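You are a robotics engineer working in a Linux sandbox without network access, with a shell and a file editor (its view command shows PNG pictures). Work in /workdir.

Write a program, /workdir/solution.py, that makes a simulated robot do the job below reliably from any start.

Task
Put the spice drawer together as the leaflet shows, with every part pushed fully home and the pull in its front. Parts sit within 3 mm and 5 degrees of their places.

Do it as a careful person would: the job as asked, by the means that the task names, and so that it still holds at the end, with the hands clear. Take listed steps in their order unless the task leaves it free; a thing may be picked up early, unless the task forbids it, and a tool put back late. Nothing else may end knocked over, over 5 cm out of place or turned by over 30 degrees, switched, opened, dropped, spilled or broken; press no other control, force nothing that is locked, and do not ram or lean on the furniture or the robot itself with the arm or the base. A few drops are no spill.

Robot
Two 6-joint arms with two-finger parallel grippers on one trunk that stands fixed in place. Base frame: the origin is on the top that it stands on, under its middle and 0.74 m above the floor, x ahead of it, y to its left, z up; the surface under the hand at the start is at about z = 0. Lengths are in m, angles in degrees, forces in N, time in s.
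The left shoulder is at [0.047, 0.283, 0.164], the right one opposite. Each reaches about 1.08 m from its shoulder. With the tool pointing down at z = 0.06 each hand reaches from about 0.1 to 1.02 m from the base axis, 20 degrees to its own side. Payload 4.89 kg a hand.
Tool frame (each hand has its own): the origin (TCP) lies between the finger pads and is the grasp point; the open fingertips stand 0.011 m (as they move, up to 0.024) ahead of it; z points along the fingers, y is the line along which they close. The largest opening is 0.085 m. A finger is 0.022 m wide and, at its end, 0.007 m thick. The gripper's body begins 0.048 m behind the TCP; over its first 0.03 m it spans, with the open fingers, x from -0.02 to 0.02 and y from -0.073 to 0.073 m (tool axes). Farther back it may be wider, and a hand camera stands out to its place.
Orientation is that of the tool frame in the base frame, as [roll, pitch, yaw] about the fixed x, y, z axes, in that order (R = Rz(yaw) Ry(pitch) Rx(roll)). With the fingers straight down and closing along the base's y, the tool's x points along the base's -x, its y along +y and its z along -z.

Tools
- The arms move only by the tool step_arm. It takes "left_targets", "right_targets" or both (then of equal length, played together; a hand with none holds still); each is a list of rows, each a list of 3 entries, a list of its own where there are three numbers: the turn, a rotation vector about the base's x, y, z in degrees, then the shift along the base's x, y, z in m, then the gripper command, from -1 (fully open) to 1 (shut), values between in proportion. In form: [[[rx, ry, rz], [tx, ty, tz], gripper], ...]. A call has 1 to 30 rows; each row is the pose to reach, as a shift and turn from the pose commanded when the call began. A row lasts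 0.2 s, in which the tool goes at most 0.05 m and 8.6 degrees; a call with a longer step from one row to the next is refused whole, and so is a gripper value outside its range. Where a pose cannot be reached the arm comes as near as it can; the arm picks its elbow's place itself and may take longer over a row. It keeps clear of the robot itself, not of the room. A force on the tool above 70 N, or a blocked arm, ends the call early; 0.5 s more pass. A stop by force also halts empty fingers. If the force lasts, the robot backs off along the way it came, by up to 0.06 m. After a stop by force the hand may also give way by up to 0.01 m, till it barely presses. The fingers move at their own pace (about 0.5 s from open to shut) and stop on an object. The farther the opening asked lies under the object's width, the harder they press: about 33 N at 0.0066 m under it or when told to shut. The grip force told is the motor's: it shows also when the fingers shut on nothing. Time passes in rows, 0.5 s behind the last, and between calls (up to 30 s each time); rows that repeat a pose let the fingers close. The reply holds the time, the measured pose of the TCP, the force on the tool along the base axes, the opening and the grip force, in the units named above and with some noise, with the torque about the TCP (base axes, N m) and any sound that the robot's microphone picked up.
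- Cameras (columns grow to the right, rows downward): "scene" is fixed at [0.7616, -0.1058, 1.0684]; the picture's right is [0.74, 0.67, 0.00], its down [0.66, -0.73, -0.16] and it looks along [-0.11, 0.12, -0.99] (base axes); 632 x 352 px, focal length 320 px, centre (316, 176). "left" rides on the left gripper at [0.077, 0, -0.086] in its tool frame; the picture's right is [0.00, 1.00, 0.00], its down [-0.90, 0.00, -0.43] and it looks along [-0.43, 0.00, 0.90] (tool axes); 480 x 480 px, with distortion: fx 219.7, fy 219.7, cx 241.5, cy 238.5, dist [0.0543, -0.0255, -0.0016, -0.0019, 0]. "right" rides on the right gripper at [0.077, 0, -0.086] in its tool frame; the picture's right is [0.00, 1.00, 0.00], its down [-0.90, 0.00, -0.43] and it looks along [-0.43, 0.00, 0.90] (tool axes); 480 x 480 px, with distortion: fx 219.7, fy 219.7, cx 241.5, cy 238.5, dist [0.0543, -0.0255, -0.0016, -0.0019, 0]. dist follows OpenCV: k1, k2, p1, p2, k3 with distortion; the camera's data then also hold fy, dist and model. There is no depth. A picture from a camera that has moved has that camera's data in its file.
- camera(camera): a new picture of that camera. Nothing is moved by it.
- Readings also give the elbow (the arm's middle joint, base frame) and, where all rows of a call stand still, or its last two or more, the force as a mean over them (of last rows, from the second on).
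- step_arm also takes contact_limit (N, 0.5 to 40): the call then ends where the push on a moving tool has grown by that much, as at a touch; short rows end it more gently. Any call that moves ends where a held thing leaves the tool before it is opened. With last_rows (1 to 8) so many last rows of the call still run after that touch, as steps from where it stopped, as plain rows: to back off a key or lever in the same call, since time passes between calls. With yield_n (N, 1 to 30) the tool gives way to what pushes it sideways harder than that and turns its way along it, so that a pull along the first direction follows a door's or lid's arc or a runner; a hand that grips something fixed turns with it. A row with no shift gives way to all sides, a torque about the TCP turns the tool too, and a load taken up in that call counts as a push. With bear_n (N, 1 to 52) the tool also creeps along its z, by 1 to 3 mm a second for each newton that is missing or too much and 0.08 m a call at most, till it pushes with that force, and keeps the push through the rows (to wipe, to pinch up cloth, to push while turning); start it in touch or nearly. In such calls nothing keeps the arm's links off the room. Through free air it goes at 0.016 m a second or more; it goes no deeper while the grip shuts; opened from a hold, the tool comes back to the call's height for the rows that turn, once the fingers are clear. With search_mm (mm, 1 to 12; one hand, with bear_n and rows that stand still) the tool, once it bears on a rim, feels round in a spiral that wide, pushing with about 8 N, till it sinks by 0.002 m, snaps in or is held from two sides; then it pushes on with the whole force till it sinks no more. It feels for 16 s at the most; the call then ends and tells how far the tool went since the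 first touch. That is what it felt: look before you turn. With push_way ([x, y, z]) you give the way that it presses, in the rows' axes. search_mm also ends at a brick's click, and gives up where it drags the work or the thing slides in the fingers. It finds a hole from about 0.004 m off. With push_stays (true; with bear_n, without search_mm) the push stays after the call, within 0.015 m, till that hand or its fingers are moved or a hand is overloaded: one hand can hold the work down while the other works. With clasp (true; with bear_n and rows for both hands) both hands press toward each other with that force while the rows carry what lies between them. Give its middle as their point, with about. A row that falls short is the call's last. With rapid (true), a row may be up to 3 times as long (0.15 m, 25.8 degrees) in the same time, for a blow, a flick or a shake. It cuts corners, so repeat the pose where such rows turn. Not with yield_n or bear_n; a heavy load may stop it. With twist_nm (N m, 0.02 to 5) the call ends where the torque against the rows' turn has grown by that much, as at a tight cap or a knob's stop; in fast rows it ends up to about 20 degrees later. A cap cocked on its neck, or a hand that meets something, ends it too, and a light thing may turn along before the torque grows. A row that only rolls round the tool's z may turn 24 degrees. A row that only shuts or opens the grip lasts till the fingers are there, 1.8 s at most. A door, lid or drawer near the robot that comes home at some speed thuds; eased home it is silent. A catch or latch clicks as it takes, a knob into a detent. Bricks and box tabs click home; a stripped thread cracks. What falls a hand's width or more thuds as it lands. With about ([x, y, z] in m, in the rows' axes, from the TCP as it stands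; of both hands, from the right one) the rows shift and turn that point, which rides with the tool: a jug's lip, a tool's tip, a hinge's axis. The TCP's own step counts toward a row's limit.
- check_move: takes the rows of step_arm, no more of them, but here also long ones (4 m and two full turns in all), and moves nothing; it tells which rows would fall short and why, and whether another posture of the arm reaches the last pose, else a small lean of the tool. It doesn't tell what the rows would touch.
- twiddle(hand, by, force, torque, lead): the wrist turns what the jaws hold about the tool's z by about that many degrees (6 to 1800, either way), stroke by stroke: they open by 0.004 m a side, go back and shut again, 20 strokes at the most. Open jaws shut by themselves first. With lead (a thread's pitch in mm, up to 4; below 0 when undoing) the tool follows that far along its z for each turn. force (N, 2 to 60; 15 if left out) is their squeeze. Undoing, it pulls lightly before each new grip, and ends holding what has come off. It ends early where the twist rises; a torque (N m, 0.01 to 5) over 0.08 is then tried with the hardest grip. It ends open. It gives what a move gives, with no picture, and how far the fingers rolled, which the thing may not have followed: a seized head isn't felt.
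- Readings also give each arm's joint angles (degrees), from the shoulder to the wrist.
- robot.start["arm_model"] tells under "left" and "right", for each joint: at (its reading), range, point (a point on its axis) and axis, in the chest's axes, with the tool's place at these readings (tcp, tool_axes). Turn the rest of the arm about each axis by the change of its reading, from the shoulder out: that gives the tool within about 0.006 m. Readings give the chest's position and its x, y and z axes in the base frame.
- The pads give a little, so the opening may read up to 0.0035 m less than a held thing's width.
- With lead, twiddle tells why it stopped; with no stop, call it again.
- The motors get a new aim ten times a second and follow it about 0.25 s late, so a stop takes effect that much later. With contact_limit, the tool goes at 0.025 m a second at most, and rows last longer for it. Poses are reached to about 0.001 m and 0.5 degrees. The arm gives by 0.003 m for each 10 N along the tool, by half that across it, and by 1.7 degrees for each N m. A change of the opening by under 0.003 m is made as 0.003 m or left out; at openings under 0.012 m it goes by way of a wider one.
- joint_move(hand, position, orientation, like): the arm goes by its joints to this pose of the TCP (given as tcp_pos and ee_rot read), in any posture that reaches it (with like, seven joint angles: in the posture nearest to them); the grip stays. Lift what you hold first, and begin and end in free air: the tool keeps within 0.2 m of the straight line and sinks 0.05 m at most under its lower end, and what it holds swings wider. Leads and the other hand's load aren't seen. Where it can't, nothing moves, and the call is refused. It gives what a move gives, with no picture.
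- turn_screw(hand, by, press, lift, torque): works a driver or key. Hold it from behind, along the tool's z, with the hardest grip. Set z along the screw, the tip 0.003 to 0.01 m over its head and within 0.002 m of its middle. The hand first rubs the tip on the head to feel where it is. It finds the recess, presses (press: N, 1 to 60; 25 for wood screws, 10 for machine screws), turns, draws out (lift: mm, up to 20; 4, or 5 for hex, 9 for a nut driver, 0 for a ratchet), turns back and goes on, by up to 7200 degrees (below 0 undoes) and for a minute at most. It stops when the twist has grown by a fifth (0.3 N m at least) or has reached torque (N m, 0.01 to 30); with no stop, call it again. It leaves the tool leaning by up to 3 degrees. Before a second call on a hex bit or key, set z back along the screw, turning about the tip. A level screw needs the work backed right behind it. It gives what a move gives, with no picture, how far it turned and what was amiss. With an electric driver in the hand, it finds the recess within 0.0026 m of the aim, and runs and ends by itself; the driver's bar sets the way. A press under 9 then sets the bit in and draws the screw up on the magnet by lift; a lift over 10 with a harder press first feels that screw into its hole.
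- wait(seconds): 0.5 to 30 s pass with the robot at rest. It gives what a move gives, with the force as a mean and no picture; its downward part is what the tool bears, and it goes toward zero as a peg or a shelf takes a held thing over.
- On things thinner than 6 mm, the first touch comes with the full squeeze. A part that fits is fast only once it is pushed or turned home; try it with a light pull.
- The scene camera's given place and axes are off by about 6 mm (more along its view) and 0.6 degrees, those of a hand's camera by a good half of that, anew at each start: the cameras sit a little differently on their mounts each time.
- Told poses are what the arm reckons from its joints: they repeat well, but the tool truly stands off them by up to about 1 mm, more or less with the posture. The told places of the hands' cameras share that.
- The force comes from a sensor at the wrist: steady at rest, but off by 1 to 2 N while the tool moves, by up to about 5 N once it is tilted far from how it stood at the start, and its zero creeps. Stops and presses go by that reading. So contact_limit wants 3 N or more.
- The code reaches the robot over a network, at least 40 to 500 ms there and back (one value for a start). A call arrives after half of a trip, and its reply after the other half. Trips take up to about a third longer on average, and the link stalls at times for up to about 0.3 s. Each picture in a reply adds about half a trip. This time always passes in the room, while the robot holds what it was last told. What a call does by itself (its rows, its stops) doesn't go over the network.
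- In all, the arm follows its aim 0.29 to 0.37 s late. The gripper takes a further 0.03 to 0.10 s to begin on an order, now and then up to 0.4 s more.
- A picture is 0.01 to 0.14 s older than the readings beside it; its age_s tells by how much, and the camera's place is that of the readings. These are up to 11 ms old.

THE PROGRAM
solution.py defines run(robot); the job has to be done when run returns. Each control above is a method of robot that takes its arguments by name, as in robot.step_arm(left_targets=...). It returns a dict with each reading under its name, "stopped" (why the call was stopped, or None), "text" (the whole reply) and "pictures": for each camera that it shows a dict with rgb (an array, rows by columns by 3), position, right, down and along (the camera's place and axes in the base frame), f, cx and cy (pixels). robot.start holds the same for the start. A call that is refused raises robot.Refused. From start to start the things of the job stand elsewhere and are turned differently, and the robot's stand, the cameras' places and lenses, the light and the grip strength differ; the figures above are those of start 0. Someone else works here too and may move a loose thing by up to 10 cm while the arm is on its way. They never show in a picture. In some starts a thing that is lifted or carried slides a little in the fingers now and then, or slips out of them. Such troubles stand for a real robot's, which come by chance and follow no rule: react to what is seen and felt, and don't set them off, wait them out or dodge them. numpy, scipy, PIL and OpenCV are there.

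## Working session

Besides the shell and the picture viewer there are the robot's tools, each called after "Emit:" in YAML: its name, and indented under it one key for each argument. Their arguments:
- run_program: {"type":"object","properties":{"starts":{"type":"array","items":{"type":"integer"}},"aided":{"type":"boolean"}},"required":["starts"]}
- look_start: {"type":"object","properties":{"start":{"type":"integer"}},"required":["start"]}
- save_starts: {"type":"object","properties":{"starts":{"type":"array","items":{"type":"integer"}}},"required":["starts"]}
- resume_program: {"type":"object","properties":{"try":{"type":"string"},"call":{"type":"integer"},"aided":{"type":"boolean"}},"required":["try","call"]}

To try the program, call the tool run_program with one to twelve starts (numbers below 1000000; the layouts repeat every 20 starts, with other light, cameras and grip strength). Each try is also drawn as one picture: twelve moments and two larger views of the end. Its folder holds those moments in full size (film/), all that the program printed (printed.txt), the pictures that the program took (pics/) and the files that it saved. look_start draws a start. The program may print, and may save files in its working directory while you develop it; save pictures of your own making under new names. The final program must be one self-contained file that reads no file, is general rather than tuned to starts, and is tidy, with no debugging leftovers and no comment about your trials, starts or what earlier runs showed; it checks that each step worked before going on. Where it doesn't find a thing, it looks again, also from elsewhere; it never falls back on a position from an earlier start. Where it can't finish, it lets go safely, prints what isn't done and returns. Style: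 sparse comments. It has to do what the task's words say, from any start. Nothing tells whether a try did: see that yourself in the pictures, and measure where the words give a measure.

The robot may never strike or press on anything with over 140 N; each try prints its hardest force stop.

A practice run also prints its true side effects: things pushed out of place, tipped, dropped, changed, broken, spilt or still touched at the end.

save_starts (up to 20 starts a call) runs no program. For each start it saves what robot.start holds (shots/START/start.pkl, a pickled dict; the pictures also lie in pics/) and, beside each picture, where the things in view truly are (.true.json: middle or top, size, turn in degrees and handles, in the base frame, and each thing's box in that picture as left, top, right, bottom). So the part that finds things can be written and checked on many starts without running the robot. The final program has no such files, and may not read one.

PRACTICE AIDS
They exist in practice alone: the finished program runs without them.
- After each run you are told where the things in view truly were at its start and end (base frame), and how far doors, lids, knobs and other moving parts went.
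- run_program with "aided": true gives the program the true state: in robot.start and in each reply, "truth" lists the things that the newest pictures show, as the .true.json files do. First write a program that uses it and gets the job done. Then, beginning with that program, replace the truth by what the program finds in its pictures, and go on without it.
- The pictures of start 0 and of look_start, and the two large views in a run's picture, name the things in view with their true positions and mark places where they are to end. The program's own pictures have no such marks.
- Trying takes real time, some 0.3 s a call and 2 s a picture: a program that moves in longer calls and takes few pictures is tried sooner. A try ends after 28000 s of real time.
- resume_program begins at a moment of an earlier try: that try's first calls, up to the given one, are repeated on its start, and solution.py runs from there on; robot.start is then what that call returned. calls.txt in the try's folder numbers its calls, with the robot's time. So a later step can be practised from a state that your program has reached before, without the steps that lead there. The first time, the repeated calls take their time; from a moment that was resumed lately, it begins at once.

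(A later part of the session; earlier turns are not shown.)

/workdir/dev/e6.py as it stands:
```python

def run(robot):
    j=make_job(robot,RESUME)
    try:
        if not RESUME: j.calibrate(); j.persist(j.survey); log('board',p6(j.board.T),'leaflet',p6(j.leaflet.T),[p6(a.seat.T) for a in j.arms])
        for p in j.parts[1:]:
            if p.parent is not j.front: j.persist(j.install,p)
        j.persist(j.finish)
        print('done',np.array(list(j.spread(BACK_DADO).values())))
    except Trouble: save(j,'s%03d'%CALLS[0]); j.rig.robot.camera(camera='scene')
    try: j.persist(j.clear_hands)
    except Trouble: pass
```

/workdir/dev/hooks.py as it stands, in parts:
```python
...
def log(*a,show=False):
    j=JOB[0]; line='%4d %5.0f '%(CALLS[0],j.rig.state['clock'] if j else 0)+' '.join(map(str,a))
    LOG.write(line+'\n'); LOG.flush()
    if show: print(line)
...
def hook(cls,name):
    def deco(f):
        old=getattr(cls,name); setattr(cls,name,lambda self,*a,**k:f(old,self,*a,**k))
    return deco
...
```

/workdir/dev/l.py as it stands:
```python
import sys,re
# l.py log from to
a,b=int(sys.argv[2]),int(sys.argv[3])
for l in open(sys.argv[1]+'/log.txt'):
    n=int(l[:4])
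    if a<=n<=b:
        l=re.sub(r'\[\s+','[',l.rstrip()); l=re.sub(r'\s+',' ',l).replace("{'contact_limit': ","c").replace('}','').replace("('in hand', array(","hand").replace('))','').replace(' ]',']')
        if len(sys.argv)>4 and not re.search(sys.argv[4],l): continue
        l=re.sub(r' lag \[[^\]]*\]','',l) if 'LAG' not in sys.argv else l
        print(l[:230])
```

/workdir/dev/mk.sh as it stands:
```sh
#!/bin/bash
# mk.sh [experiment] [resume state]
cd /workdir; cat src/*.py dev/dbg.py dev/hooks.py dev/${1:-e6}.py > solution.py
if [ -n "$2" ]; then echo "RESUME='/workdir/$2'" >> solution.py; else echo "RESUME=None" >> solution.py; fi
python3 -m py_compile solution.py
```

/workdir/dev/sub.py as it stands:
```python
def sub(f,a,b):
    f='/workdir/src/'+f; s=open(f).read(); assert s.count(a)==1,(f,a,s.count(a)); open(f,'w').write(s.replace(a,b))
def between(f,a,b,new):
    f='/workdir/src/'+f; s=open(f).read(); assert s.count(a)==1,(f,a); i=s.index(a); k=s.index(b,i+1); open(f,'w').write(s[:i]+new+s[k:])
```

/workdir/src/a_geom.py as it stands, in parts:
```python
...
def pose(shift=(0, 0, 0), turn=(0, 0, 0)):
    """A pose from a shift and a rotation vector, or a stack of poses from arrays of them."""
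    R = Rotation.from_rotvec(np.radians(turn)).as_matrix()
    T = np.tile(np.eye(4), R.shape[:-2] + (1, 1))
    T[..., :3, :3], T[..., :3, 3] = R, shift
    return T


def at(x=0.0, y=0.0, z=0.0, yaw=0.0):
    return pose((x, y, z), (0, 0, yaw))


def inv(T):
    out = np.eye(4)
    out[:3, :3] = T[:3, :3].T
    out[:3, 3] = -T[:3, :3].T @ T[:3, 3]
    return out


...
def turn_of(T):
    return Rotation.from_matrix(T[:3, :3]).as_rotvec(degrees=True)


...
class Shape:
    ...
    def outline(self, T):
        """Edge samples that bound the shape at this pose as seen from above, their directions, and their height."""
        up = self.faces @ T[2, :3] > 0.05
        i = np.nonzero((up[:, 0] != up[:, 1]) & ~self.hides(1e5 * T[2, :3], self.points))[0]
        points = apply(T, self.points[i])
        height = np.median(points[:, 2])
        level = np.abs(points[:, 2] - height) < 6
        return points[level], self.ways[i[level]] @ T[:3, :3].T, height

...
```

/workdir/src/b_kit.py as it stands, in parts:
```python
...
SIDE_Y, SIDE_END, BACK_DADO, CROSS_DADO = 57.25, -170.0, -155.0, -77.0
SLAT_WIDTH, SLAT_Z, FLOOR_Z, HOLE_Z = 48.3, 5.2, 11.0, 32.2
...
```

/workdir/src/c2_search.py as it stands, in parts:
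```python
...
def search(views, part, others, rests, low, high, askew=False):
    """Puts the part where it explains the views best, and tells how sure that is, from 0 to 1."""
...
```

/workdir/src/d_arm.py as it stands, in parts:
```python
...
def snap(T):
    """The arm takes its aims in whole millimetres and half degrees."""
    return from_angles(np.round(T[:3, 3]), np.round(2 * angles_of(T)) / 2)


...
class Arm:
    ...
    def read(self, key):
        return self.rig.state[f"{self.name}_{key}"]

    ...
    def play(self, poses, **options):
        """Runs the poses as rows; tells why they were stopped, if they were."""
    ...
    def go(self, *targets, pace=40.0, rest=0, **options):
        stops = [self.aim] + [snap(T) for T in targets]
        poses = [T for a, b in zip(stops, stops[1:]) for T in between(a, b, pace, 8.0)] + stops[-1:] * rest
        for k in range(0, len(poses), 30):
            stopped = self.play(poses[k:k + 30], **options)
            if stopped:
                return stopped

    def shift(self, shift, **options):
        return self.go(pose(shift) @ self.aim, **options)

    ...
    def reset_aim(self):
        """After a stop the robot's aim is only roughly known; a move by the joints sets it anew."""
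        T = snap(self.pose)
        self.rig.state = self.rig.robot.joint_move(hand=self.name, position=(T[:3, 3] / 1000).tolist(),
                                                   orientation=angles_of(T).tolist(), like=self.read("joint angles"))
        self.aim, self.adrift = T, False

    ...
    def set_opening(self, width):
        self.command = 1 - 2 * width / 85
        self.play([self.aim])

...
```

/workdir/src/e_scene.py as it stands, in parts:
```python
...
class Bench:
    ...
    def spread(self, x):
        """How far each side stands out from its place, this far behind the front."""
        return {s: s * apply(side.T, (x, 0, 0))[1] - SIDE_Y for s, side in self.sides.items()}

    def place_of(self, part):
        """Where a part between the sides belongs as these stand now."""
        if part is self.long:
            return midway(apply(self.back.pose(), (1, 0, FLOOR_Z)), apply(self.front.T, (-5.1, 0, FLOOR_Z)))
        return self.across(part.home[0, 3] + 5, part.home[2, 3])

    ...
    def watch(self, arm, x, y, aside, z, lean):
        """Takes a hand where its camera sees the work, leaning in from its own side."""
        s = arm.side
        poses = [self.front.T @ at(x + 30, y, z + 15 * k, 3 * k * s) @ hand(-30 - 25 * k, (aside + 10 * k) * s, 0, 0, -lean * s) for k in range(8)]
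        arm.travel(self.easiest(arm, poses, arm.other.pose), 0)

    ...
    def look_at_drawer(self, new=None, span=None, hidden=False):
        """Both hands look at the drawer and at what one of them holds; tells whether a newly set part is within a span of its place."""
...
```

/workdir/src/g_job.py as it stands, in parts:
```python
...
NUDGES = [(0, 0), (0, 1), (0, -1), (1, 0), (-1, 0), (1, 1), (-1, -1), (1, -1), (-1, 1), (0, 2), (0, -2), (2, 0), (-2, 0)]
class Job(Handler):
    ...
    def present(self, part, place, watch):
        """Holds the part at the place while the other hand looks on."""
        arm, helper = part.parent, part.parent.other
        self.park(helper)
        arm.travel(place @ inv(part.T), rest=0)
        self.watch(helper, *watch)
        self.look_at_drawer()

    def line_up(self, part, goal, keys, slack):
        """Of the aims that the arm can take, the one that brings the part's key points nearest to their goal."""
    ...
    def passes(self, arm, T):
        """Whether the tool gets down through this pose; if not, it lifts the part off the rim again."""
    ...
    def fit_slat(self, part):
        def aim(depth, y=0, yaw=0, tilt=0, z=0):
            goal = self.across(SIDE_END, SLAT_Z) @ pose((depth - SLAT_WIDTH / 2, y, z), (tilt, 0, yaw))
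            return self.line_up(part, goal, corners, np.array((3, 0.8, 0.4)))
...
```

View /workdir/v/m.jpg

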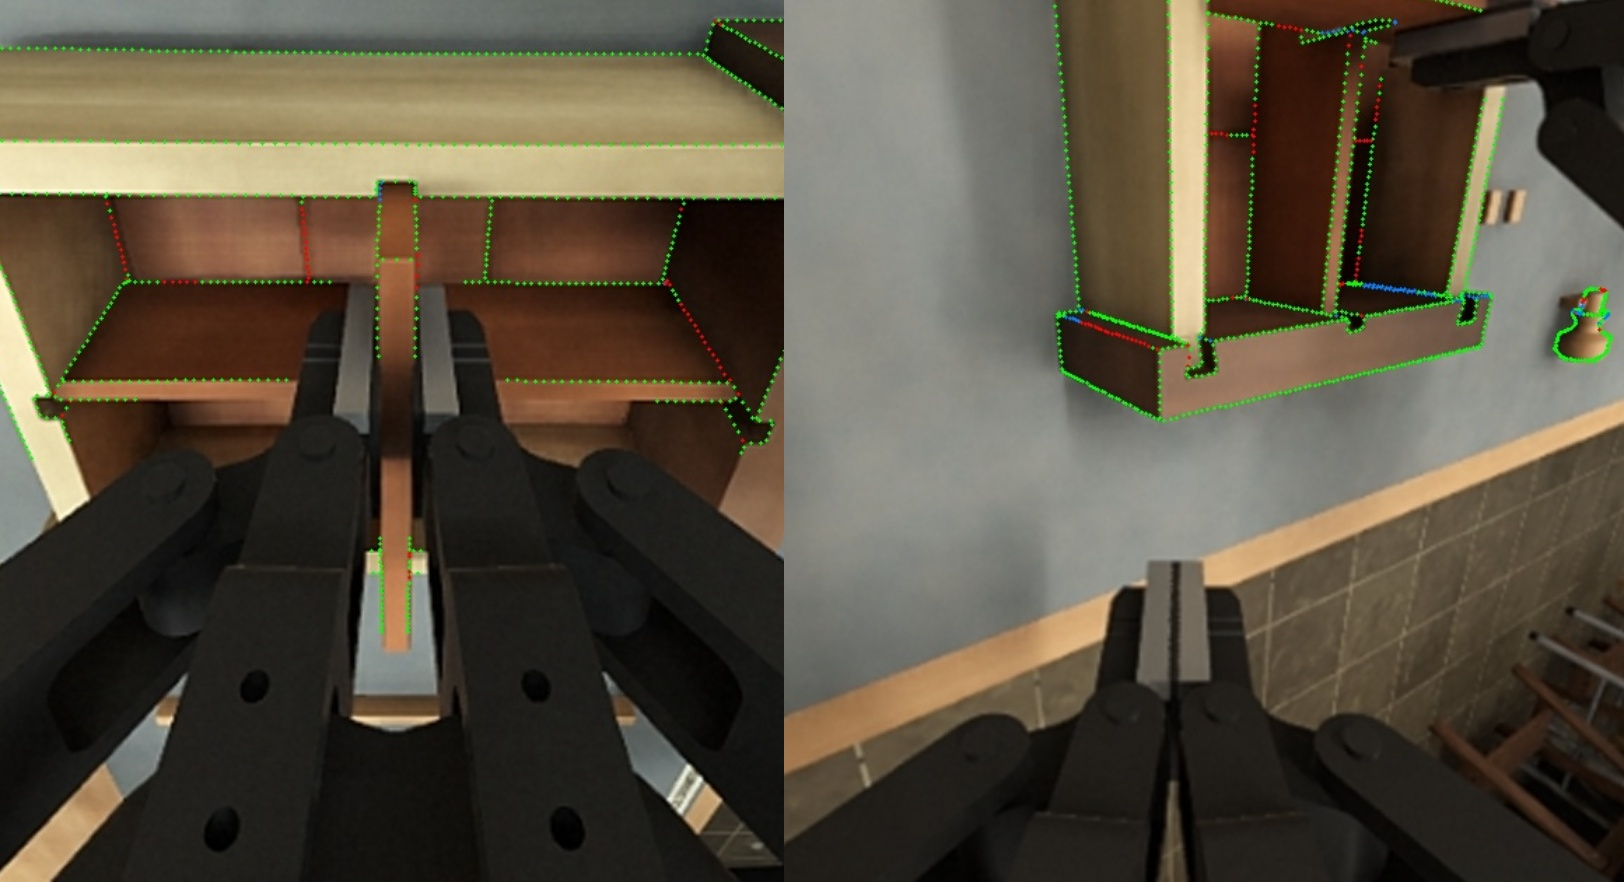

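```bash
cd /workdir; cat > dev/tries.py <<'EOF'
import glob,re,sys
for r in sorted(sum((glob.glob('runs/'+p+'*') for p in sys.argv[1:]),[])):
    out=[]; cur=None
    for l in open(r+'/log.txt'):
        if 'INSTALL' in l: cur=[l.split('INSTALL ')[1].split()[0][:2]+l.split()[-1].replace('0',''),[],''] ; out.append(cur)
        elif cur and "'contact_limit': 5}" in l and 'stopped in' in l:
            m=re.search(r'part \[(.*?)\]',l); cur[1].append(round(float(m.group(1).split()[2])) if m else -1)
        elif cur and 'in hand' in l and not cur[2]:
            v=[float(x) for x in re.search(r'array\(\[(.*?)\]',l).group(1).split(',')]; cur[2]=' ' if abs(v[4])<2 else '~%.0f'%v[4]
    print(r[5:],' '.join('%s%s%s'%(n,s.strip(),('%s'%z if len(z)<6 else '[%dx%d]'%(len(z),z[-1])).replace(' ','')) for n,z,s in out if z or s.strip()))
EOF
python3 dev/tries.py 033 035 038 039 04;  python3 dev/l.py runs/043_start109 311 398 "front \[|side \[" | cut -c1-260
```

```text
033_start61 ri[52] sh[6x18] sh1[6x18] sh2[18]
033_start64 lo[41]
033_start66 
033_start70 sh[19,19]
033_start72 sh[18]
033_start74 
033_start79 
035_start72 
035_start79 sh~4[18,18] pu1~3[]
035_start81 ri[52] sh~5[17,18]
035_start84 sh[27x16] sh2[28x16] sh4[28x17]
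038_start104 
038_start86 
038_start87 ri[52]
038_start92 
039_start100 
039_start101 
040_start102 lo1~3[]
040_start103 fi1~-3[]
041_start102 sh1[13x17]
042_start106 
042_start112 se2~3[] se3~10[]
043_start105 sh[19,18]
043_start107 sh[18]
043_start108 
043_start109 sh~5[25x18]
 311 692 front [71.09 -0.19 9.01 0. 0.06 0.93]
 311 692 right side [-0.92 -0.15 0. -0.1 0.02 -1.03]
 311 692 left side [-0.82 -0.24 -0. -0.07 -0.01 0.42]
 350 738 front [70.77 -0.16 8.98 0.01 0.05 1.48]
 350 738 right side [-0.74 -0.13 -0.01 -0.09 0. -1.53]
 350 738 left side [-0.8 -0.29 0.03 -0.08 0.02 0.09]
 398 798 front [70.49 0.08 8.96 0.01 0.01 1.8]
 398 798 right side [-0.35 -0.1 0. -0.06 0.04 -1.61]
 398 798 left side [-0.28 -0.44 0.02 -0.13 -0.02 0.13]
```

```bash
cd /workdir; for r in 035_start84 033_start61 041_start102; do echo == $r; n=$(grep "INSTALL short" runs/$r/log.txt | head -1 | cut -c1-4); python3 dev/l.py runs/$r $n 2000 "INSTALL|TROUBLE|short divider hand|^ ?[0-9]+ [0-9]+ (long divider|back|short divider) \[|done" | cut -c1-110 | head -36; done; tail -3 runs/035_start84/printed.txt
```

```text
== 035_start84
 203 472 back [-0.24 0.18 -0.12 0.06 0.02 -0.16]
 203 472 long divider [0.04 -0.38 0.09 -0.11 -0.44 -0.03]
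 203 472 INSTALL short divider 0
 206 482 short divider [9.61 288.12 8.89 -0.12 0.02 -0.09]
 214 497 back [-0.42 0.17 -0.11 -0.02 -0.01 -0.11]
 214 497 long divider [-0.26 -0.27 0.06 -0.09 0.01 -0.1]
 214 497 short divider hand[2.36, 0.72, -0.51, 0.22, 0.18, -0.07]
 221 508 back [-0.55 0.09 -0.12 0.02 -0.01 -0.14]
 221 508 long divider [-0.33 -0.4 0.06 -0.1 0.09 -0.07]
 221 508 short divider hand[1.4 , 0.8 , 0.81, 0.08, 2.83, 0.01]
 247 547 back [-0.46 -0.69 -0.08 -0.03 0. -0.27]
 247 547 long divider [-0.56 -0.2 0.07 -0.1 0.04 0.11]
 247 547 short divider hand[1.7 , 0.81, 0.97, -0.12, 2.62, 0.1]
 286 604 back [-0.45 -1.34 -0.03 -0.04 -0. -0.16]
 286 604 long divider [-0.44 -0.02 0.06 -0.07 0.08 0.12]
 286 604 short divider hand[1.83, 0.86, 1.07, -0.18, 2.55, 0.17]
 341 684 back [-0.46 -1.74 -0.04 -0.04 -0.01 -0.34]
 341 684 long divider [-0.65 0.42 0.09 -0.1 -0.03 0.59]
 341 684 short divider hand[1.97, 0.83, 1.29, -0.09, 2.42, 0.15]
 341 684 TROUBLE the short divider does not go in
 341 684 INSTALL short divider 1
 378 767 back [0.12 -1.77 -0.08 -0.03 -0. -0.33]
 378 767 long divider [-0.58 0.4 -0.01 -0.08 0.04 0.63]
 382 776 back [0.39 -1.78 -0. -0.08 0.06 -0.43]
 382 776 long divider [-0.53 0.41 -0.02 0.03 0.08 0.69]
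 389 790 back [-0.04 1.97 -0.07 0. 0.07 -0.33]
 389 790 long divider [1.79 0.59 -0.03 -0. -0.02 -1.66]
 393 798 back [-0.15 2.93 -0.03 -0.02 0.02 -0.14]
 393 798 long divider [1.7 0.72 0.01 0.08 -0.08 -1.11]
 400 811 back [-0.17 -0.72 -0.06 -0.03 -0.02 -0.68]
 400 811 long divider [-0. 0.89 0.01 0.07 -0.03 0.28]
 404 820 back [-0.06 -0.55 -0.01 -0.05 0.06 -0.65]
 404 820 long divider [0.04 0.6 -0.01 0.05 0.1 0.24]
 411 833 back [-0.08 2.19 -0.02 -0.02 0.04 -0.67]
 411 833 long divider [-0.08 0.6 -0.02 0.07 0.01 0.23]
 415 842 back [0.12 2.48 -0.03 0.04 0.04 -0.37]
== 033_start61
 232 438 back [0.11 1.68 -0.03 0.04 -0.06 -0.06]
 232 438 long divider [0.77 -0.22 -0.11 -0.19 0.05 -0.74]
 232 438 INSTALL short divider 0
 235 447 short divider [9.64 290.69 8.89 -0.11 0.05 179.96]
 243 463 back [0.09 1.8 -0.01 -0.03 -0.06 -0.04]
 243 463 long divider [0.59 -0.17 0.06 -0.07 -0.1 -0.53]
 243 463 short divider hand[-0.9 , -0.1 , -0.51, -0.05, 0.46, 0.08]
 251 475 back [0.17 2. 0. -0.01 -0.07 0.12]
 251 475 long divider [0.76 -0.12 0.07 -0.1 -0.17 -0.63]
 251 475 short divider hand[-0.77, -0.08, -0.62, 0. , 0.53, -0.03]
 257 481 back [0.18 2.02 -0. -0.02 -0.08 0.27]
 257 481 long divider [0.7 -0.15 0.07 -0.11 -0.13 -0.63]
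 257 481 short divider hand[-0.7 , -0.08, -0.7 , 0.01, 0.58, -0.02]
 266 495 back [-0.11 2.78 -0.02 -0.02 -0.08 0.21]
 266 495 long divider [1.25 0.11 0.04 -0.12 -0.14 -0.97]
 266 495 short divider hand[-0.67, -0.06, -0.72, -0. , 0.6 , -0.01]
 275 510 back [-0.38 2.74 -0.03 -0.01 -0.08 -0.03]
 275 510 long divider [1.15 0.33 0.05 -0.12 -0.12 -0.96]
 275 510 short divider hand[-0.68, -0.03, -0.68, -0. , 0.62, -0.02]
 284 524 back [-0.29 3.58 -0.02 -0.03 -0.05 0.07]
 284 524 long divider [1.58 0.42 0.06 -0.07 -0.13 -1.26]
 284 524 short divider hand[-0.63, -0.03, -0.79, -0.05, 0.63, 0.02]
 293 538 back [-0.34 3.72 -0. -0.01 -0.07 0.01]
 293 538 long divider [1.74 0.18 0.06 -0.11 -0.14 -1.36]
 293 538 short divider hand[-0.66, -0.02, -0.69, -0.07, 0.66, -0.01]
 293 538 TROUBLE the short divider does not go in
 293 538 INSTALL short divider 1
 330 613 back [-0.06 3.73 -0.05 0.03 -0.05 -0.2]
 330 613 long divider [1.95 -0.06 0.04 -0.07 -0.19 -1.52]
 333 622 short divider [9.21 291.03 8.51 0.14 -0.09 -179.93]
 341 638 back [-0.17 3.75 -0.07 0. -0.05 -0.19]
 341 638 long divider [1.8 0.24 0.03 -0.05 -0.06 -1.37]
 341 638 short divider hand[0.42, -0.07, -1.6 , 0.04, 0.35, 0.1]
 349 649 back [-0.03 3.87 0.02 -0.01 -0.05 0.18]
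 349 649 long divider [1.81 0.07 0.06 -0.07 -0.15 -1.39]
 349 649 short divider hand[0.62, -0.06, -1.28, 0.04, 0.36, -0.03]
== 041_start102
 580 1538 INSTALL short divider 0
 584 1552 TROUBLE the short divider lay so that it could not be taken
 584 1552 INSTALL short divider 1
 611 1642 back [0.44 -0.18 -0.09 -0.05 -0.01 0.24]
 611 1642 long divider [-0.28 0.11 0.04 -0.03 0.07 0.19]
 614 1651 short divider [26.82 131.59 11.69 46.15 81.18 -46.07]
 624 1669 short divider hand[0.49, -0.4 , -0.39, -0.14, -0.13, -0.31]
 633 1691 back [0.2 -0.58 0.02 0.04 -0.03 0.15]
 633 1691 long divider [-0.46 0.48 0.02 -0.04 0.17 0.14]
 633 1691 short divider hand[-0.05, 0.16, -0.14, 0.1 , 0.26, -0.37]
 642 1705 back [-0.2 -0.79 -0.05 0.02 -0.07 -0.18]
 642 1705 long divider [-0.31 0.53 0.07 -0.08 0.03 0.3]
 642 1705 short divider hand[0.19, -0. , 0. , -0.03, 0.1 , -0.11]
 665 1735 back [-0.35 -1.02 -0.05 0.03 -0.07 -0.19]
 665 1735 long divider [-0.14 0.59 0.03 -0.07 -0.02 0.29]
 665 1735 short divider hand[0.41, 0.02, 0.08, -0.03, -0.01, -0.08]
 701 1785 back [-0.35 -1.17 0.02 -0.02 -0.01 0.09]
 701 1785 long divider [-0.48 0.66 0.06 -0.03 0.12 0.45]
 701 1785 short divider [0.14 -0.26 -0.08 0.09 -0.07 0.08]
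 701 1785 INSTALL pull 0
 707 1798 back [0.31 -1.42 -0.04 -0.01 0.04 0.1]
 707 1798 long divider [-0.44 0.63 -0.02 -0. 0.03 0.39]
 707 1798 short divider [0.65 -0.21 -0.02 0.01 0. -0.22]
 714 1810 back [0.55 -0.96 -0.06 -0.01 0.02 -0.09]
 714 1810 long divider [-0.1 0.57 -0. 0.01 0.15 0.04]
 714 1810 short divider [0.52 -0.26 0.02 0.05 -0.04 -0.01]
 725 1835 back [0.55 -0.37 -0.06 -0.05 0.06 -0.09]
 725 1835 long divider [0.5 0.54 -0.04 0.06 -0.03 0.05]
 725 1835 short divider [-0.03 0.32 -0.04 -0.06 0.04 -0.1]
 729 1844 back [0.46 0.06 -0.09 -0.02 0.11 0.09]
 729 1844 long divider [0.44 0.03 -0.08 0.11 0.09 0.]
 729 1844 short divider [0.97 0.32 -0.04 0.01 0.05 -0.09]
 733 1851 back [0.48 -0.65 -0.17 0.02 0.03 0.19]
 733 1851 long divider [-0.15 0.09 -0.08 0.03 0.07 0.33]
 733 1851 short divider [0.38 -0.43 0.04 0.02 -0.05 0.05]
 744 1870 back [1.22 -0.83 -0.03 -0.03 0.03 0.4]
 730  1431 TROUBLE the sides do not stand square
 913  1744 TROUBLE the short divider does not go in
 994  1917 TROUBLE the drawer is not as it was
```

```bash
cd /workdir; cat > /tmp/p.py <<'EOF'
exec(open('/workdir/dev/sub.py').read())
sub('a_geom.py',"height = np.median(points[:, 2])","height = np.quantile(points[:, 2], 0.5, method=\"nearest\")")
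sub('g_job.py',"pose((depth - SLAT_WIDTH / 2, y, z), (tilt, 0, yaw))","pose((depth - SLAT_WIDTH / 2, y, z + 0.5), (tilt, 0, yaw))")
EOF
python3 /tmp/p.py; cp dev/e6.py dev/e13.py; cat >> dev/e13.py <<'EOF'

class Done(Exception): pass
@hook(Job,'fit_short')
def _(old,j,part):
    arm=part.parent; rng=np.random.default_rng(3)
    def goal(rim):
        T = j.place_of(part)
        return T @ at(*np.clip((inv(T) @ j.long.pose())[:2, 3], -0.8, 0.8) * (0.4 if rim > 18 else 1))
    def line(rim,nudge=(0,0)):
        place = pose(j.front.T[:3, :2] @ nudge) @ goal(rim)
        T = j.line_up(part, place, np.array([(0, 54, 0), (0, -54, 0)]), np.array((0.3,0.3,9)))
        T[2, 3] = (inv(arm.error) @ place @ inv(part.T))[2, 3] + rim
        return T
    def height(): return (inv(j.front.T@part.home)@part.pose())[2,3]
    j.present(part, goal(41) @ at(z=73), (35, 0, 101, 110, 35))
    for n in NUDGES:
        if j.passes(arm,line(41,0.7*np.array(n))): break
    for trial in range(16):
        bias=rng.uniform(-1.1,1.1,2); T=line(18,bias); res='tap'
        if not j.passes(arm,T):
            res='FAIL'; n=(2,3)[trial%2]
            arm.go(at(z=1)@T,pace=4,rest=1); T=arm.aim
            for k,ring in enumerate(([(0,0),(0,0),(0,0),(0,1),(0,-1),(1,-1),(1,1),(-1,1),(-1,-1),(0,0)],[(0,2),(0,-2),(1,-2),(1,2),(-1,2),(-1,-2),(0,0)],[(2,1),(2,-1),(-2,-1),(-2,1),(0,0)])):
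                base=arm.aim
                rows=[P for a,b in zip([(0,0)]+ring,ring) for P in between(pose(j.front.T[:3,:2]@a)@base,pose(j.front.T[:3,:2]@b)@base,1,8)]
                arm.play(rows,bear_n=n); arm.aim=snap(arm.pose); arm.adrift=True
                if height()<15.5: res='ring%d'%k; break
            res+=' n%d'%n
            arm.reset_aim()
        h=height()
        if 'FAIL' not in res:
            arm.go(at(z=10-height())@arm.aim,pace=4,contact_limit=6)
            d=pose(j.front.T[:3,:2]@rng.uniform(-1.3,1.3,2)); arm.go(d@line(10),rest=2)
        arm.go(at(z=27-height())@arm.aim,pace=8,rest=2)
        if arm.adrift: arm.reset_aim()
        j.look_at_drawer()
        log('TRIAL',trial,bias,res,'h %.1f'%h,'spread',np.array(list(j.spread(BACK_DADO).values())),'long',(inv(j.place_of(part))@j.long.pose())[:2,3],'slide %.1f'%turn_of(part.T@part.grasp)[1],show=True)
    raise Done
_run=run
def run(robot):
    try: _run(robot)
    except Done: pass
EOF
bash dev/mk.sh e13
```

```text
(no output)
```

Emit:
run_program:
  starts: [109,110]
  aided: true

```text
start 109: the program ran to its end; ended at 812 s after 405 calls; force stops 0; side effects: drawer cross is still touched; picture: runs/044_start109/film.png
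truly, at the start (base frame, m): left drawer side middle [0.521, -0.115, 0.035], turned 90.0 degrees; right drawer side middle [0.521, 0.205, 0.035], turned 90.0 degrees; cedar bottom slat middle [0.455, -0.255, 0.021], turned 93.0 degrees; cedar bottom slat middle [0.54, -0.255, 0.021], turned 88.0 degrees; cedar bottom slat middle [0.625, -0.255, 0.021], turned 92.0 degrees; ash drawer back middle [0.44, 0.335, 0.035], turned 90.0 degrees; long cherry divider middle [0.5, 0.345, 0.027], turned 90.0 degrees; short cherry divider middle [0.56, 0.335, 0.027], turned 90.0 degrees; turned beech pull middle [0.649, 0.301, 0.022], turned 90.0 degrees; walnut drawer front middle [0.614, 0.045, 0.038], turned 90.0 degrees; spice drawer kit board middle [0.55, 0.045, 0.011], turned 90.0 degrees; spice drawer leaflet middle [0.217, 0.072, 0.133], turned 79.0 degrees
truly, at the end (base frame, m): left drawer side middle [0.537, -0.03, 0.035], turned 97.0 degrees; right drawer side middle [0.529, 0.094, 0.035], turned 91.0 degrees; cedar bottom slat middle [0.488, 0.031, 0.012], turned 91.0 degrees; cedar bottom slat middle [0.588, 0.035, 0.017], turned 94.0 degrees; cedar bottom slat middle [0.54, 0.031, 0.015], turned 94.0 degrees; ash drawer back middle [0.442, 0.026, 0.035], turned 93.0 degrees; long cherry divider middle [0.523, 0.031, 0.036], turned 4.0 degrees; short cherry divider middle [0.539, 0.033, 0.065], turned -86.0 degrees; turned beech pull middle [0.65, 0.301, 0.022], turned 94.0 degrees; spice drawer kit board middle [0.55, 0.045, 0.011], turned 90.0 degrees; walnut drawer front middle [0.621, 0.038, 0.038], turned 94.0 degrees; spice drawer leaflet middle [0.217, 0.072, 0.133], turned 79.0 degrees
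 223   485 TRIAL 0 [-0.91 -0.58] ring1 n2 h 14.0 spread [2.13 8.17] long [0.14 1.58] slide 9.2
 237   510 TRIAL 1 [-0.89 -0.15] ring2 n3 h 13.1 spread [5.95 8.08] long [ 0.03 -0.31] slide 9.2
 250   531 TRIAL 2 [ 0.52 -0.85] ring1 n2 h 9.7 spread [8.29 8.41] long [-0.33  1.39] slide 9.2
 264   556 TRIAL 3 [-0.15  0.19] ring2 n3 h 9.4 spread [7.55 7.87] long [0.04 0.54] slide 9.2
 278   580 TRIAL 4 [-0.47  0.33] ring2 n2 h 11.1 spread [7.8  9.02] long [ 0.3  -0.09] slide 9.3
 285   589 TRIAL 5 [-1.1   1.04] tap h 14.9 spread [7.73 8.92] long [-0.24 -0.09] slide 9.3
 297   611 TRIAL 6 [0.86 0.19] FAIL n2 h 17.7 spread [7.95 8.84] long [-0.84 -0.65] slide 9.9
 309   634 TRIAL 7 [-0.06  0.6 ] FAIL n3 h 18.0 spread [8.28 8.34] long [-0.93 -0.52] slide 9.8
 321   656 TRIAL 8 [-1.03  0.46] FAIL n2 h 17.8 spread [8.24 8.77] long [-0.87 -0.9 ] slide 9.6
 333   678 TRIAL 9 [-0.28 -0.9 ] FAIL n3 h 17.6 spread [8.68 9.09] long [-0.92 -1.44] slide 9.4
 345   700 TRIAL 10 [0.35 0.95] FAIL n2 h 17.4 spread [8.37 9.03] long [-1.25 -0.63] slide 9.3
 357   723 TRIAL 11 [-0.64  0.29] FAIL n3 h 17.6 spread [8.49 9.  ] long [-1.29 -0.61] slide 9.3
 369   745 TRIAL 12 [-0.44  0.53] FAIL n2 h 17.2 spread [8.48 8.87] long [-1.44 -0.87] slide 9.2
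 381   768 TRIAL 13 [ 0.49 -0.62] FAIL n3 h 17.2 spread [8.75 9.  ] long [-1.37 -0.55] slide 9.2
 393   790 TRIAL 14 [0.73 0.35] FAIL n2 h 17.2 spread [8.55 9.04] long [-1.34 -0.38] slide 9.2
 405   812 TRIAL 15 [0.4 0.7] FAIL n3 h 17.4 spread [8.42 9.1 ] long [-1.37 -0.58] slide 9.2

start 110: the program ran to its end; ended at 908 s after 400 calls; force stops 0; side effects: drawer cross is still touched; picture: runs/044_start110/film.png
truly, at the start (base frame, m): left drawer side middle [0.521, -0.115, 0.035], turned 90.0 degrees; right drawer side middle [0.521, 0.205, 0.035], turned 90.0 degrees; cedar bottom slat middle [0.455, -0.255, 0.021], turned 93.0 degrees; cedar bottom slat middle [0.54, -0.255, 0.021], turned 88.0 degrees; cedar bottom slat middle [0.625, -0.255, 0.021], turned 92.0 degrees; ash drawer back middle [0.44, 0.335, 0.035], turned 90.0 degrees; long cherry divider middle [0.5, 0.345, 0.027], turned 90.0 degrees; short cherry divider middle [0.56, 0.335, 0.027], turned 90.0 degrees; turned beech pull middle [0.649, 0.301, 0.022], turned 90.0 degrees; walnut drawer front middle [0.614, 0.045, 0.038], turned 90.0 degrees; spice drawer kit board middle [0.55, 0.045, 0.011], turned 90.0 degrees; spice drawer leaflet middle [0.229, 0.118, 0.133], turned 98.0 degrees
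truly, at the end (base frame, m): left drawer side middle [0.546, -0.023, 0.035], turned 96.0 degrees; right drawer side middle [0.54, 0.101, 0.035], turned 90.0 degrees; cedar bottom slat middle [0.492, 0.039, 0.012], turned 90.0 degrees; cedar bottom slat middle [0.597, 0.042, 0.017], turned 93.0 degrees; cedar bottom slat middle [0.548, 0.038, 0.017], turned 94.0 degrees; ash drawer back middle [0.46, 0.034, 0.035], turned 92.0 degrees; long cherry divider middle [0.543, 0.038, 0.038], turned 2.0 degrees; short cherry divider middle [0.548, 0.038, 0.065], turned -87.0 degrees; turned beech pull middle [0.65, 0.301, 0.022], turned 94.0 degrees; spice drawer kit board middle [0.55, 0.045, 0.011], turned 90.0 degrees; walnut drawer front middle [0.631, 0.043, 0.038], turned 93.0 degrees; spice drawer leaflet middle [0.229, 0.118, 0.133], turned 98.0 degrees
 233   578 TRIAL 0 [-0.91 -0.58] ring0 n2 h 14.8 spread [0.93 2.48] long [ 0.25 -0.31] slide 0.1
 246   604 TRIAL 1 [-0.89 -0.15] ring1 n3 h 5.3 spread [4.23 8.07] long [0.66 0.98] slide 0.1
 259   630 TRIAL 2 [ 0.52 -0.85] ring1 n2 h 5.2 spread [4.99 8.5 ] long [0.03 0.47] slide 0.1
 266   642 TRIAL 3 [-0.15  0.19] tap h 15.1 spread [7.96 8.59] long [0.11 0.33] slide 0.1
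 278   663 TRIAL 4 [-0.47  0.33] ring0 n2 h 14.0 spread [7.9  8.31] long [ 0.35 -0.67] slide 0.1
 290   689 TRIAL 5 [-1.1   1.04] FAIL n3 h 17.4 spread [8.28 8.52] long [ 0.35 -1.54] slide 0.1
 297   701 TRIAL 6 [-0.44 -0.41] tap h 15.5 spread [7.82 8.99] long [ 0.27 -1.06] slide 0.0
 304   712 TRIAL 7 [-0.06  0.6 ] tap h 14.0 spread [7.74 9.01] long [ 0.36 -0.57] slide -0.1
 316   733 TRIAL 8 [-0.28 -0.9 ] ring0 n2 h 14.9 spread [8.07 8.96] long [0.06 0.8 ] slide -0.1
 328   754 TRIAL 9 [-0.64  0.29] ring0 n3 h 9.7 spread [8.32 7.94] long [0.45 1.08] slide -0.0
 340   780 TRIAL 10 [ 0.49 -0.62] FAIL n2 h 17.9 spread [8.04 8.54] long [0.33 0.81] slide -0.0
 352   807 TRIAL 11 [0.73 0.35] FAIL n3 h 18.0 spread [7.08 8.89] long [0.23 1.23] slide -0.0
 364   828 TRIAL 12 [0.4 0.7] ring0 n2 h 13.7 spread [7.76 8.28] long [-0.12  1.2 ] slide -0.0
 376   854 TRIAL 13 [ 0.83 -0.87] FAIL n3 h 17.6 spread [8.09 8.58] long [-0.31  0.15] slide -0.1
 388   880 TRIAL 14 [ 0.77 -0.23] FAIL n2 h 17.6 spread [8.51 8.64] long [-0.45 -0.52] slide -0.1
 400   906 TRIAL 15 [-0.04 -0.78] FAIL n3 h 17.5 spread [8.34 9.3 ] long [-0.53 -0.62] slide -0.1
```

```bash
cd /workdir; cp dev/e6.py dev/e13.py; cat >> dev/e13.py <<'EOF'

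class Done(Exception): pass
WATCH=[(35, 0, 101, 110, 35),(-75, 0, 101, 110, 35)]
@hook(Job,'fit_short')
def _(old,j,part):
    arm=part.parent; rng=np.random.default_rng(CALLS[0]); keys,slack=np.array([(0, 54, 0), (0, -54, 0)]), np.array((0.3,0.3,9))
    def goal(rim):
        T = j.place_of(part)
        return T @ at(*np.clip((inv(T) @ j.long.pose())[:2, 3], -0.8, 0.8) * (0.4 if rim > 18 else 1))
    def line(rim,nudge=(0,0)):
        place = pose(j.front.T[:3, :2] @ nudge) @ goal(rim)
        T = j.line_up(part, place, keys, slack)
        T[2, 3] = (inv(arm.error) @ place @ inv(part.T))[2, 3] + rim
        return T
    def miss(): return (inv(j.long.pose()@at(yaw=-90))@part.pose())[:2,3]
    for trial in range(10):
        if trial: arm.shift((0,0,73),pace=10,rest=2)
        else: j.present(part, goal(41) @ at(z=73), WATCH[0])
        est={}; T0=part.T
        for w in ((0,1),(1,0))[trial%2]:
            part.T=T0; j.watch(arm.other,*WATCH[w]); j.look_at_drawer(); est[w]=np.r_[miss(),turn_of(part.T@part.grasp)[1]]
        res=[]; T1=arm.aim; m1=miss()
        for rim in (41,18):
            for k,n in enumerate(NUDGES[:9]):
                ok=j.passes(arm,line(rim,0.7*np.array(n)))
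                if ok: break
            res.append((k if ok else -1,miss().round(1).tolist()))
        log('TRIAL',trial,'used',w,'A',est[0],'B-A',est[1]-est[0],res,'spread',np.array(list(j.spread(BACK_DADO).values())),show=True)
        if not ok: break
        arm.go(at(z=1)@line(0),pace=5,contact_limit=10); arm.set_opening(16)
        s=rng.choice([-1,1])*rng.uniform(3,8); G=part.pose()@part.grasp
        arm.go(inv(arm.error)@G@pose((rng.uniform(-1,1),0,8),(0,s,0))@at(z=-8.5),rest=2); arm.set_opening(0); part.T=inv(part.grasp)
    raise Done
_run=run
def run(robot):
    try: _run(robot)
    except Done: pass
EOF
bash dev/mk.sh e13
```

```text
(no output)
```

Emit:
run_program:
  starts: [109,84,61]
  aided: true

```text
start 109: the program ran to its end; ended at 939 s after 470 calls; force stops 0; side effects: drawer cross is still touched; picture: runs/045_start109/film.png
truly, at the start (base frame, m): left drawer side middle [0.521, -0.115, 0.035], turned 90.0 degrees; right drawer side middle [0.521, 0.205, 0.035], turned 90.0 degrees; cedar bottom slat middle [0.455, -0.255, 0.021], turned 93.0 degrees; cedar bottom slat middle [0.54, -0.255, 0.021], turned 88.0 degrees; cedar bottom slat middle [0.625, -0.255, 0.021], turned 92.0 degrees; ash drawer back middle [0.44, 0.335, 0.035], turned 90.0 degrees; long cherry divider middle [0.5, 0.345, 0.027], turned 90.0 degrees; short cherry divider middle [0.56, 0.335, 0.027], turned 90.0 degrees; turned beech pull middle [0.649, 0.301, 0.022], turned 90.0 degrees; walnut drawer front middle [0.614, 0.045, 0.038], turned 90.0 degrees; spice drawer kit board middle [0.55, 0.045, 0.011], turned 90.0 degrees; spice drawer leaflet middle [0.217, 0.072, 0.133], turned 79.0 degrees
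truly, at the end (base frame, m): left drawer side middle [0.528, -0.012, 0.035], turned 91.0 degrees; right drawer side middle [0.526, 0.104, 0.035], turned 90.0 degrees; cedar bottom slat middle [0.534, 0.046, 0.017], turned 91.0 degrees; cedar bottom slat middle [0.582, 0.046, 0.017], turned 91.0 degrees; cedar bottom slat middle [0.485, 0.046, 0.017], turned 91.0 degrees; ash drawer back middle [0.456, 0.047, 0.035], turned 91.0 degrees; long cherry divider middle [0.534, 0.047, 0.038], turned 0.0 degrees; short cherry divider middle [0.534, 0.047, 0.038], turned -89.0 degrees; turned beech pull middle [0.649, 0.301, 0.022], turned 94.0 degrees; spice drawer kit board middle [0.55, 0.045, 0.011], turned 90.0 degrees; walnut drawer front middle [0.615, 0.047, 0.038], turned 91.0 degrees; spice drawer leaflet middle [0.217, 0.072, 0.133], turned 79.0 degrees
  31    92 TROUBLE the right side slipped out of the fingers
 246   565 TROUBLE the short divider slipped out of the fingers
 294   690 TRIAL 0 used 1 A [0.22 0.57 0.29] B-A [ 0.44 -0.24 -0.03] [(0, [0.1, 0.1]), (0, [-0.3, 0.5])] spread [-0.67  1.61]
 309   712 TRIAL 1 used 0 A [-0.3   0.1   6.82] B-A [ 0.31  0.34 -0.18] [(0, [0.1, -0.3]), (0, [-0.2, 0.2])] spread [-0.51  1.31]
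 324   735 TRIAL 2 used 1 A [-0.51  0.19 -7.53] B-A [0.23 0.38 0.28] [(0, [-0.2, -0.2]), (0, [0.1, 0.1])] spread [-0.33  1.25]
 339   757 TRIAL 3 used 0 A [-0.29  0.25  4.09] B-A [ 0.24 -0.13  0.08] [(0, [0.0, 0.1]), (0, [0.2, 0.3])] spread [-0.32  1.4 ]
 357   784 TRIAL 4 used 1 A [-0.05  0.82  6.22] B-A [ 0.15 -0.47 -0.15] [(1, [0.4, 0.4]), (0, [-0.2, 0.2])] spread [0.29 0.6 ]
 372   806 TRIAL 5 used 0 A [-0.29 -0.01 -6.12] B-A [0.36 0.49 0.17] [(0, [0.1, -0.1]), (0, [0.1, -0.2])] spread [1.07 0.58]
 419   867 TRIAL 6 used 1 A [-0.42  0.62  4.36] B-A [ 0.32 -0.04  0.01] [(0, [0.0, 0.3]), (8, [-0.5, 0.5])] spread [ 1.2  -0.48]
 436   891 TRIAL 7 used 0 A [-0.13  0.53  6.46] B-A [ 0.31 -0.07 -0.18] [(0, [-0.0, 0.0]), (0, [0.0, 0.2])] spread [2.01 0.55]
 451   913 TRIAL 8 used 1 A [-0.23  0.53 -2.92] B-A [ 0.15 -0.11  0.21] [(0, [-0.1, -0.5]), (0, [-0.2, 0.3])] spread [ 2.4  -0.06]
 466   934 TRIAL 9 used 0 A [-0.04  0.66 -4.5 ] B-A [ 0.37 -0.2   0.12] [(0, [-0.1, -0.7]), (0, [0.1, 0.2])] spread [ 2.9  -0.89]

start 84: the program ran to its end; ended at 618 s after 273 calls; force stops 0; side effects: drawer cross is still touched; picture: runs/045_start84/film.png
truly, at the start (base frame, m): left drawer side middle [0.521, -0.215, 0.035], turned 90.0 degrees; right drawer side middle [0.521, 0.105, 0.035], turned 90.0 degrees; cedar bottom slat middle [0.455, -0.355, 0.021], turned 93.0 degrees; cedar bottom slat middle [0.54, -0.355, 0.021], turned 88.0 degrees; cedar bottom slat middle [0.625, -0.355, 0.021], turned 92.0 degrees; ash drawer back middle [0.44, 0.235, 0.035], turned 90.0 degrees; long cherry divider middle [0.5, 0.245, 0.027], turned 90.0 degrees; short cherry divider middle [0.56, 0.235, 0.027], turned 90.0 degrees; turned beech pull middle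 [0.649, 0.201, 0.022], turned 90.0 degrees; walnut drawer front middle [0.614, -0.055, 0.038], turned 90.0 degrees; spice drawer kit board middle [0.55, -0.055, 0.011], turned 90.0 degrees; spice drawer leaflet middle [0.204, 0.025, 0.133], turned 93.0 degrees
truly, at the end (base frame, m): left drawer side middle [0.539, -0.114, 0.035], turned 92.0 degrees; right drawer side middle [0.537, 0.002, 0.035], turned 91.0 degrees; cedar bottom slat middle [0.496, -0.057, 0.017], turned -89.0 degrees; cedar bottom slat middle [0.593, -0.055, 0.017], turned -89.0 degrees; cedar bottom slat middle [0.545, -0.056, 0.017], turned -89.0 degrees; ash drawer back middle [0.467, -0.058, 0.035], turned 91.0 degrees; long cherry divider middle [0.545, -0.056, 0.038], turned -178.0 degrees; short cherry divider middle [0.544, -0.056, 0.059], turned 91.0 degrees; turned beech pull middle [0.649, 0.201, 0.022], turned 94.0 degrees; spice drawer kit board middle [0.55, -0.055, 0.011], turned 90.0 degrees; walnut drawer front middle [0.627, -0.054, 0.038], turned 91.0 degrees; spice drawer leaflet middle [0.204, 0.025, 0.133], turned 93.0 degrees
 273   618 TRIAL 0 used 1 A [0.1  2.32 0.1 ] B-A [ 0.56 -0.22  0.07] [(0, [-0.5, 0.2]), (-1, [-0.8, 0.4])] spread [1.25 0.22]

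start 61: the program ran to its end; ended at 776 s after 423 calls; force stops 0; side effects: drawer cross is still touched; picture: runs/045_start61/film.png
truly, at the start (base frame, m): left drawer side middle [0.521, -0.115, 0.035], turned 90.0 degrees; right drawer side middle [0.521, 0.205, 0.035], turned 90.0 degrees; cedar bottom slat middle [0.455, -0.255, 0.021], turned 93.0 degrees; cedar bottom slat middle [0.54, -0.255, 0.021], turned 88.0 degrees; cedar bottom slat middle [0.625, -0.255, 0.021], turned 92.0 degrees; ash drawer back middle [0.44, 0.335, 0.035], turned 90.0 degrees; long cherry divider middle [0.5, 0.345, 0.027], turned 90.0 degrees; short cherry divider middle [0.56, 0.335, 0.027], turned 90.0 degrees; turned beech pull middle [0.649, 0.301, 0.022], turned 90.0 degrees; walnut drawer front middle [0.614, 0.045, 0.038], turned 90.0 degrees; spice drawer kit board middle [0.55, 0.045, 0.011], turned 90.0 degrees; spice drawer leaflet middle [0.199, 0.046, 0.133], turned 91.0 degrees
truly, at the end (base frame, m): left drawer side middle [0.533, -0.012, 0.035], turned 90.0 degrees; right drawer side middle [0.535, 0.104, 0.035], turned 89.0 degrees; cedar bottom slat middle [0.54, 0.046, 0.017], turned 89.0 degrees; cedar bottom slat middle [0.589, 0.045, 0.017], turned 89.0 degrees; cedar bottom slat middle [0.492, 0.046, 0.017], turned 89.0 degrees; ash drawer back middle [0.462, 0.047, 0.035], turned 89.0 degrees; long cherry divider middle [0.54, 0.046, 0.038], turned -1.0 degrees; short cherry divider middle [0.54, 0.045, 0.038], turned -91.0 degrees; turned beech pull middle [0.649, 0.301, 0.022], turned 94.0 degrees; spice drawer kit board middle [0.55, 0.045, 0.011], turned 90.0 degrees; walnut drawer front middle [0.622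, 0.045, 0.038], turned 89.0 degrees; spice drawer leaflet middle [0.202, 0.047, 0.133], turned 91.0 degrees
 257   532 TRIAL 0 used 1 A [-0.43  0.93  0.16] B-A [ 0.45  0.26 -0.21] [(0, [-0.2, -0.2]), (3, [0.3, -0.5])] spread [ 0.98 -0.42]
 274   557 TRIAL 1 used 0 A [0.04 0.68 7.63] B-A [ 0.2   0.05 -0.11] [(0, [0.2, -0.2]), (0, [-0.1, 0.0])] spread [-0.02  3.06]
 289   580 TRIAL 2 used 1 A [-0.4   0.32 -5.22] B-A [ 0.16 -0.63 -0.08] [(0, [0.1, -0.2]), (0, [0.1, -0.1])] spread [-0.    2.86]
 304   603 TRIAL 3 used 0 A [-0.11 -0.   -6.58] B-A [ 0.17 -0.17 -0.21] [(0, [0.1, -0.1]), (0, [-0.2, -0.0])] spread [0.21 2.83]
 326   635 TRIAL 4 used 1 A [-0.62  0.31  7.82] B-A [ 0.09 -0.73 -0.52] [(1, [0.0, 0.2]), (1, [-0.0, 0.1])] spread [0.06 2.73]
 349   669 TRIAL 5 used 0 A [-0.37  0.43 -6.83] B-A [ 0.12  0.21 -0.07] [(2, [-0.4, -0.9]), (0, [-0.5, 0.4])] spread [0.22 2.86]
 364   692 TRIAL 6 used 1 A [ 0.16 -0.09  4.65] B-A [ 0.11  0.   -0.25] [(0, [-0.2, -0.5]), (0, [-0.4, -0.6])] spread [-0.01  2.84]
 379   715 TRIAL 7 used 0 A [-0.58  0.4   4.18] B-A [ 0.3  -0.29 -0.38] [(0, [-0.3, 0.2]), (0, [-0.3, 0.3])] spread [0.18 2.86]
 398   742 TRIAL 8 used 1 A [-0.24  1.06 -4.81] B-A [ 0.35 -0.28 -0.27] [(0, [0.5, -0.4]), (1, [0.2, 0.5])] spread [-0.4   2.86]
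 419   771 TRIAL 9 used 0 A [-0.32  0.46 -4.91] B-A [ 0.07 -0.24 -0.3 ] [(0, [0.1, -0.3]), (1, [-0.7, 1.0])] spread [-0.28  2.97]
```

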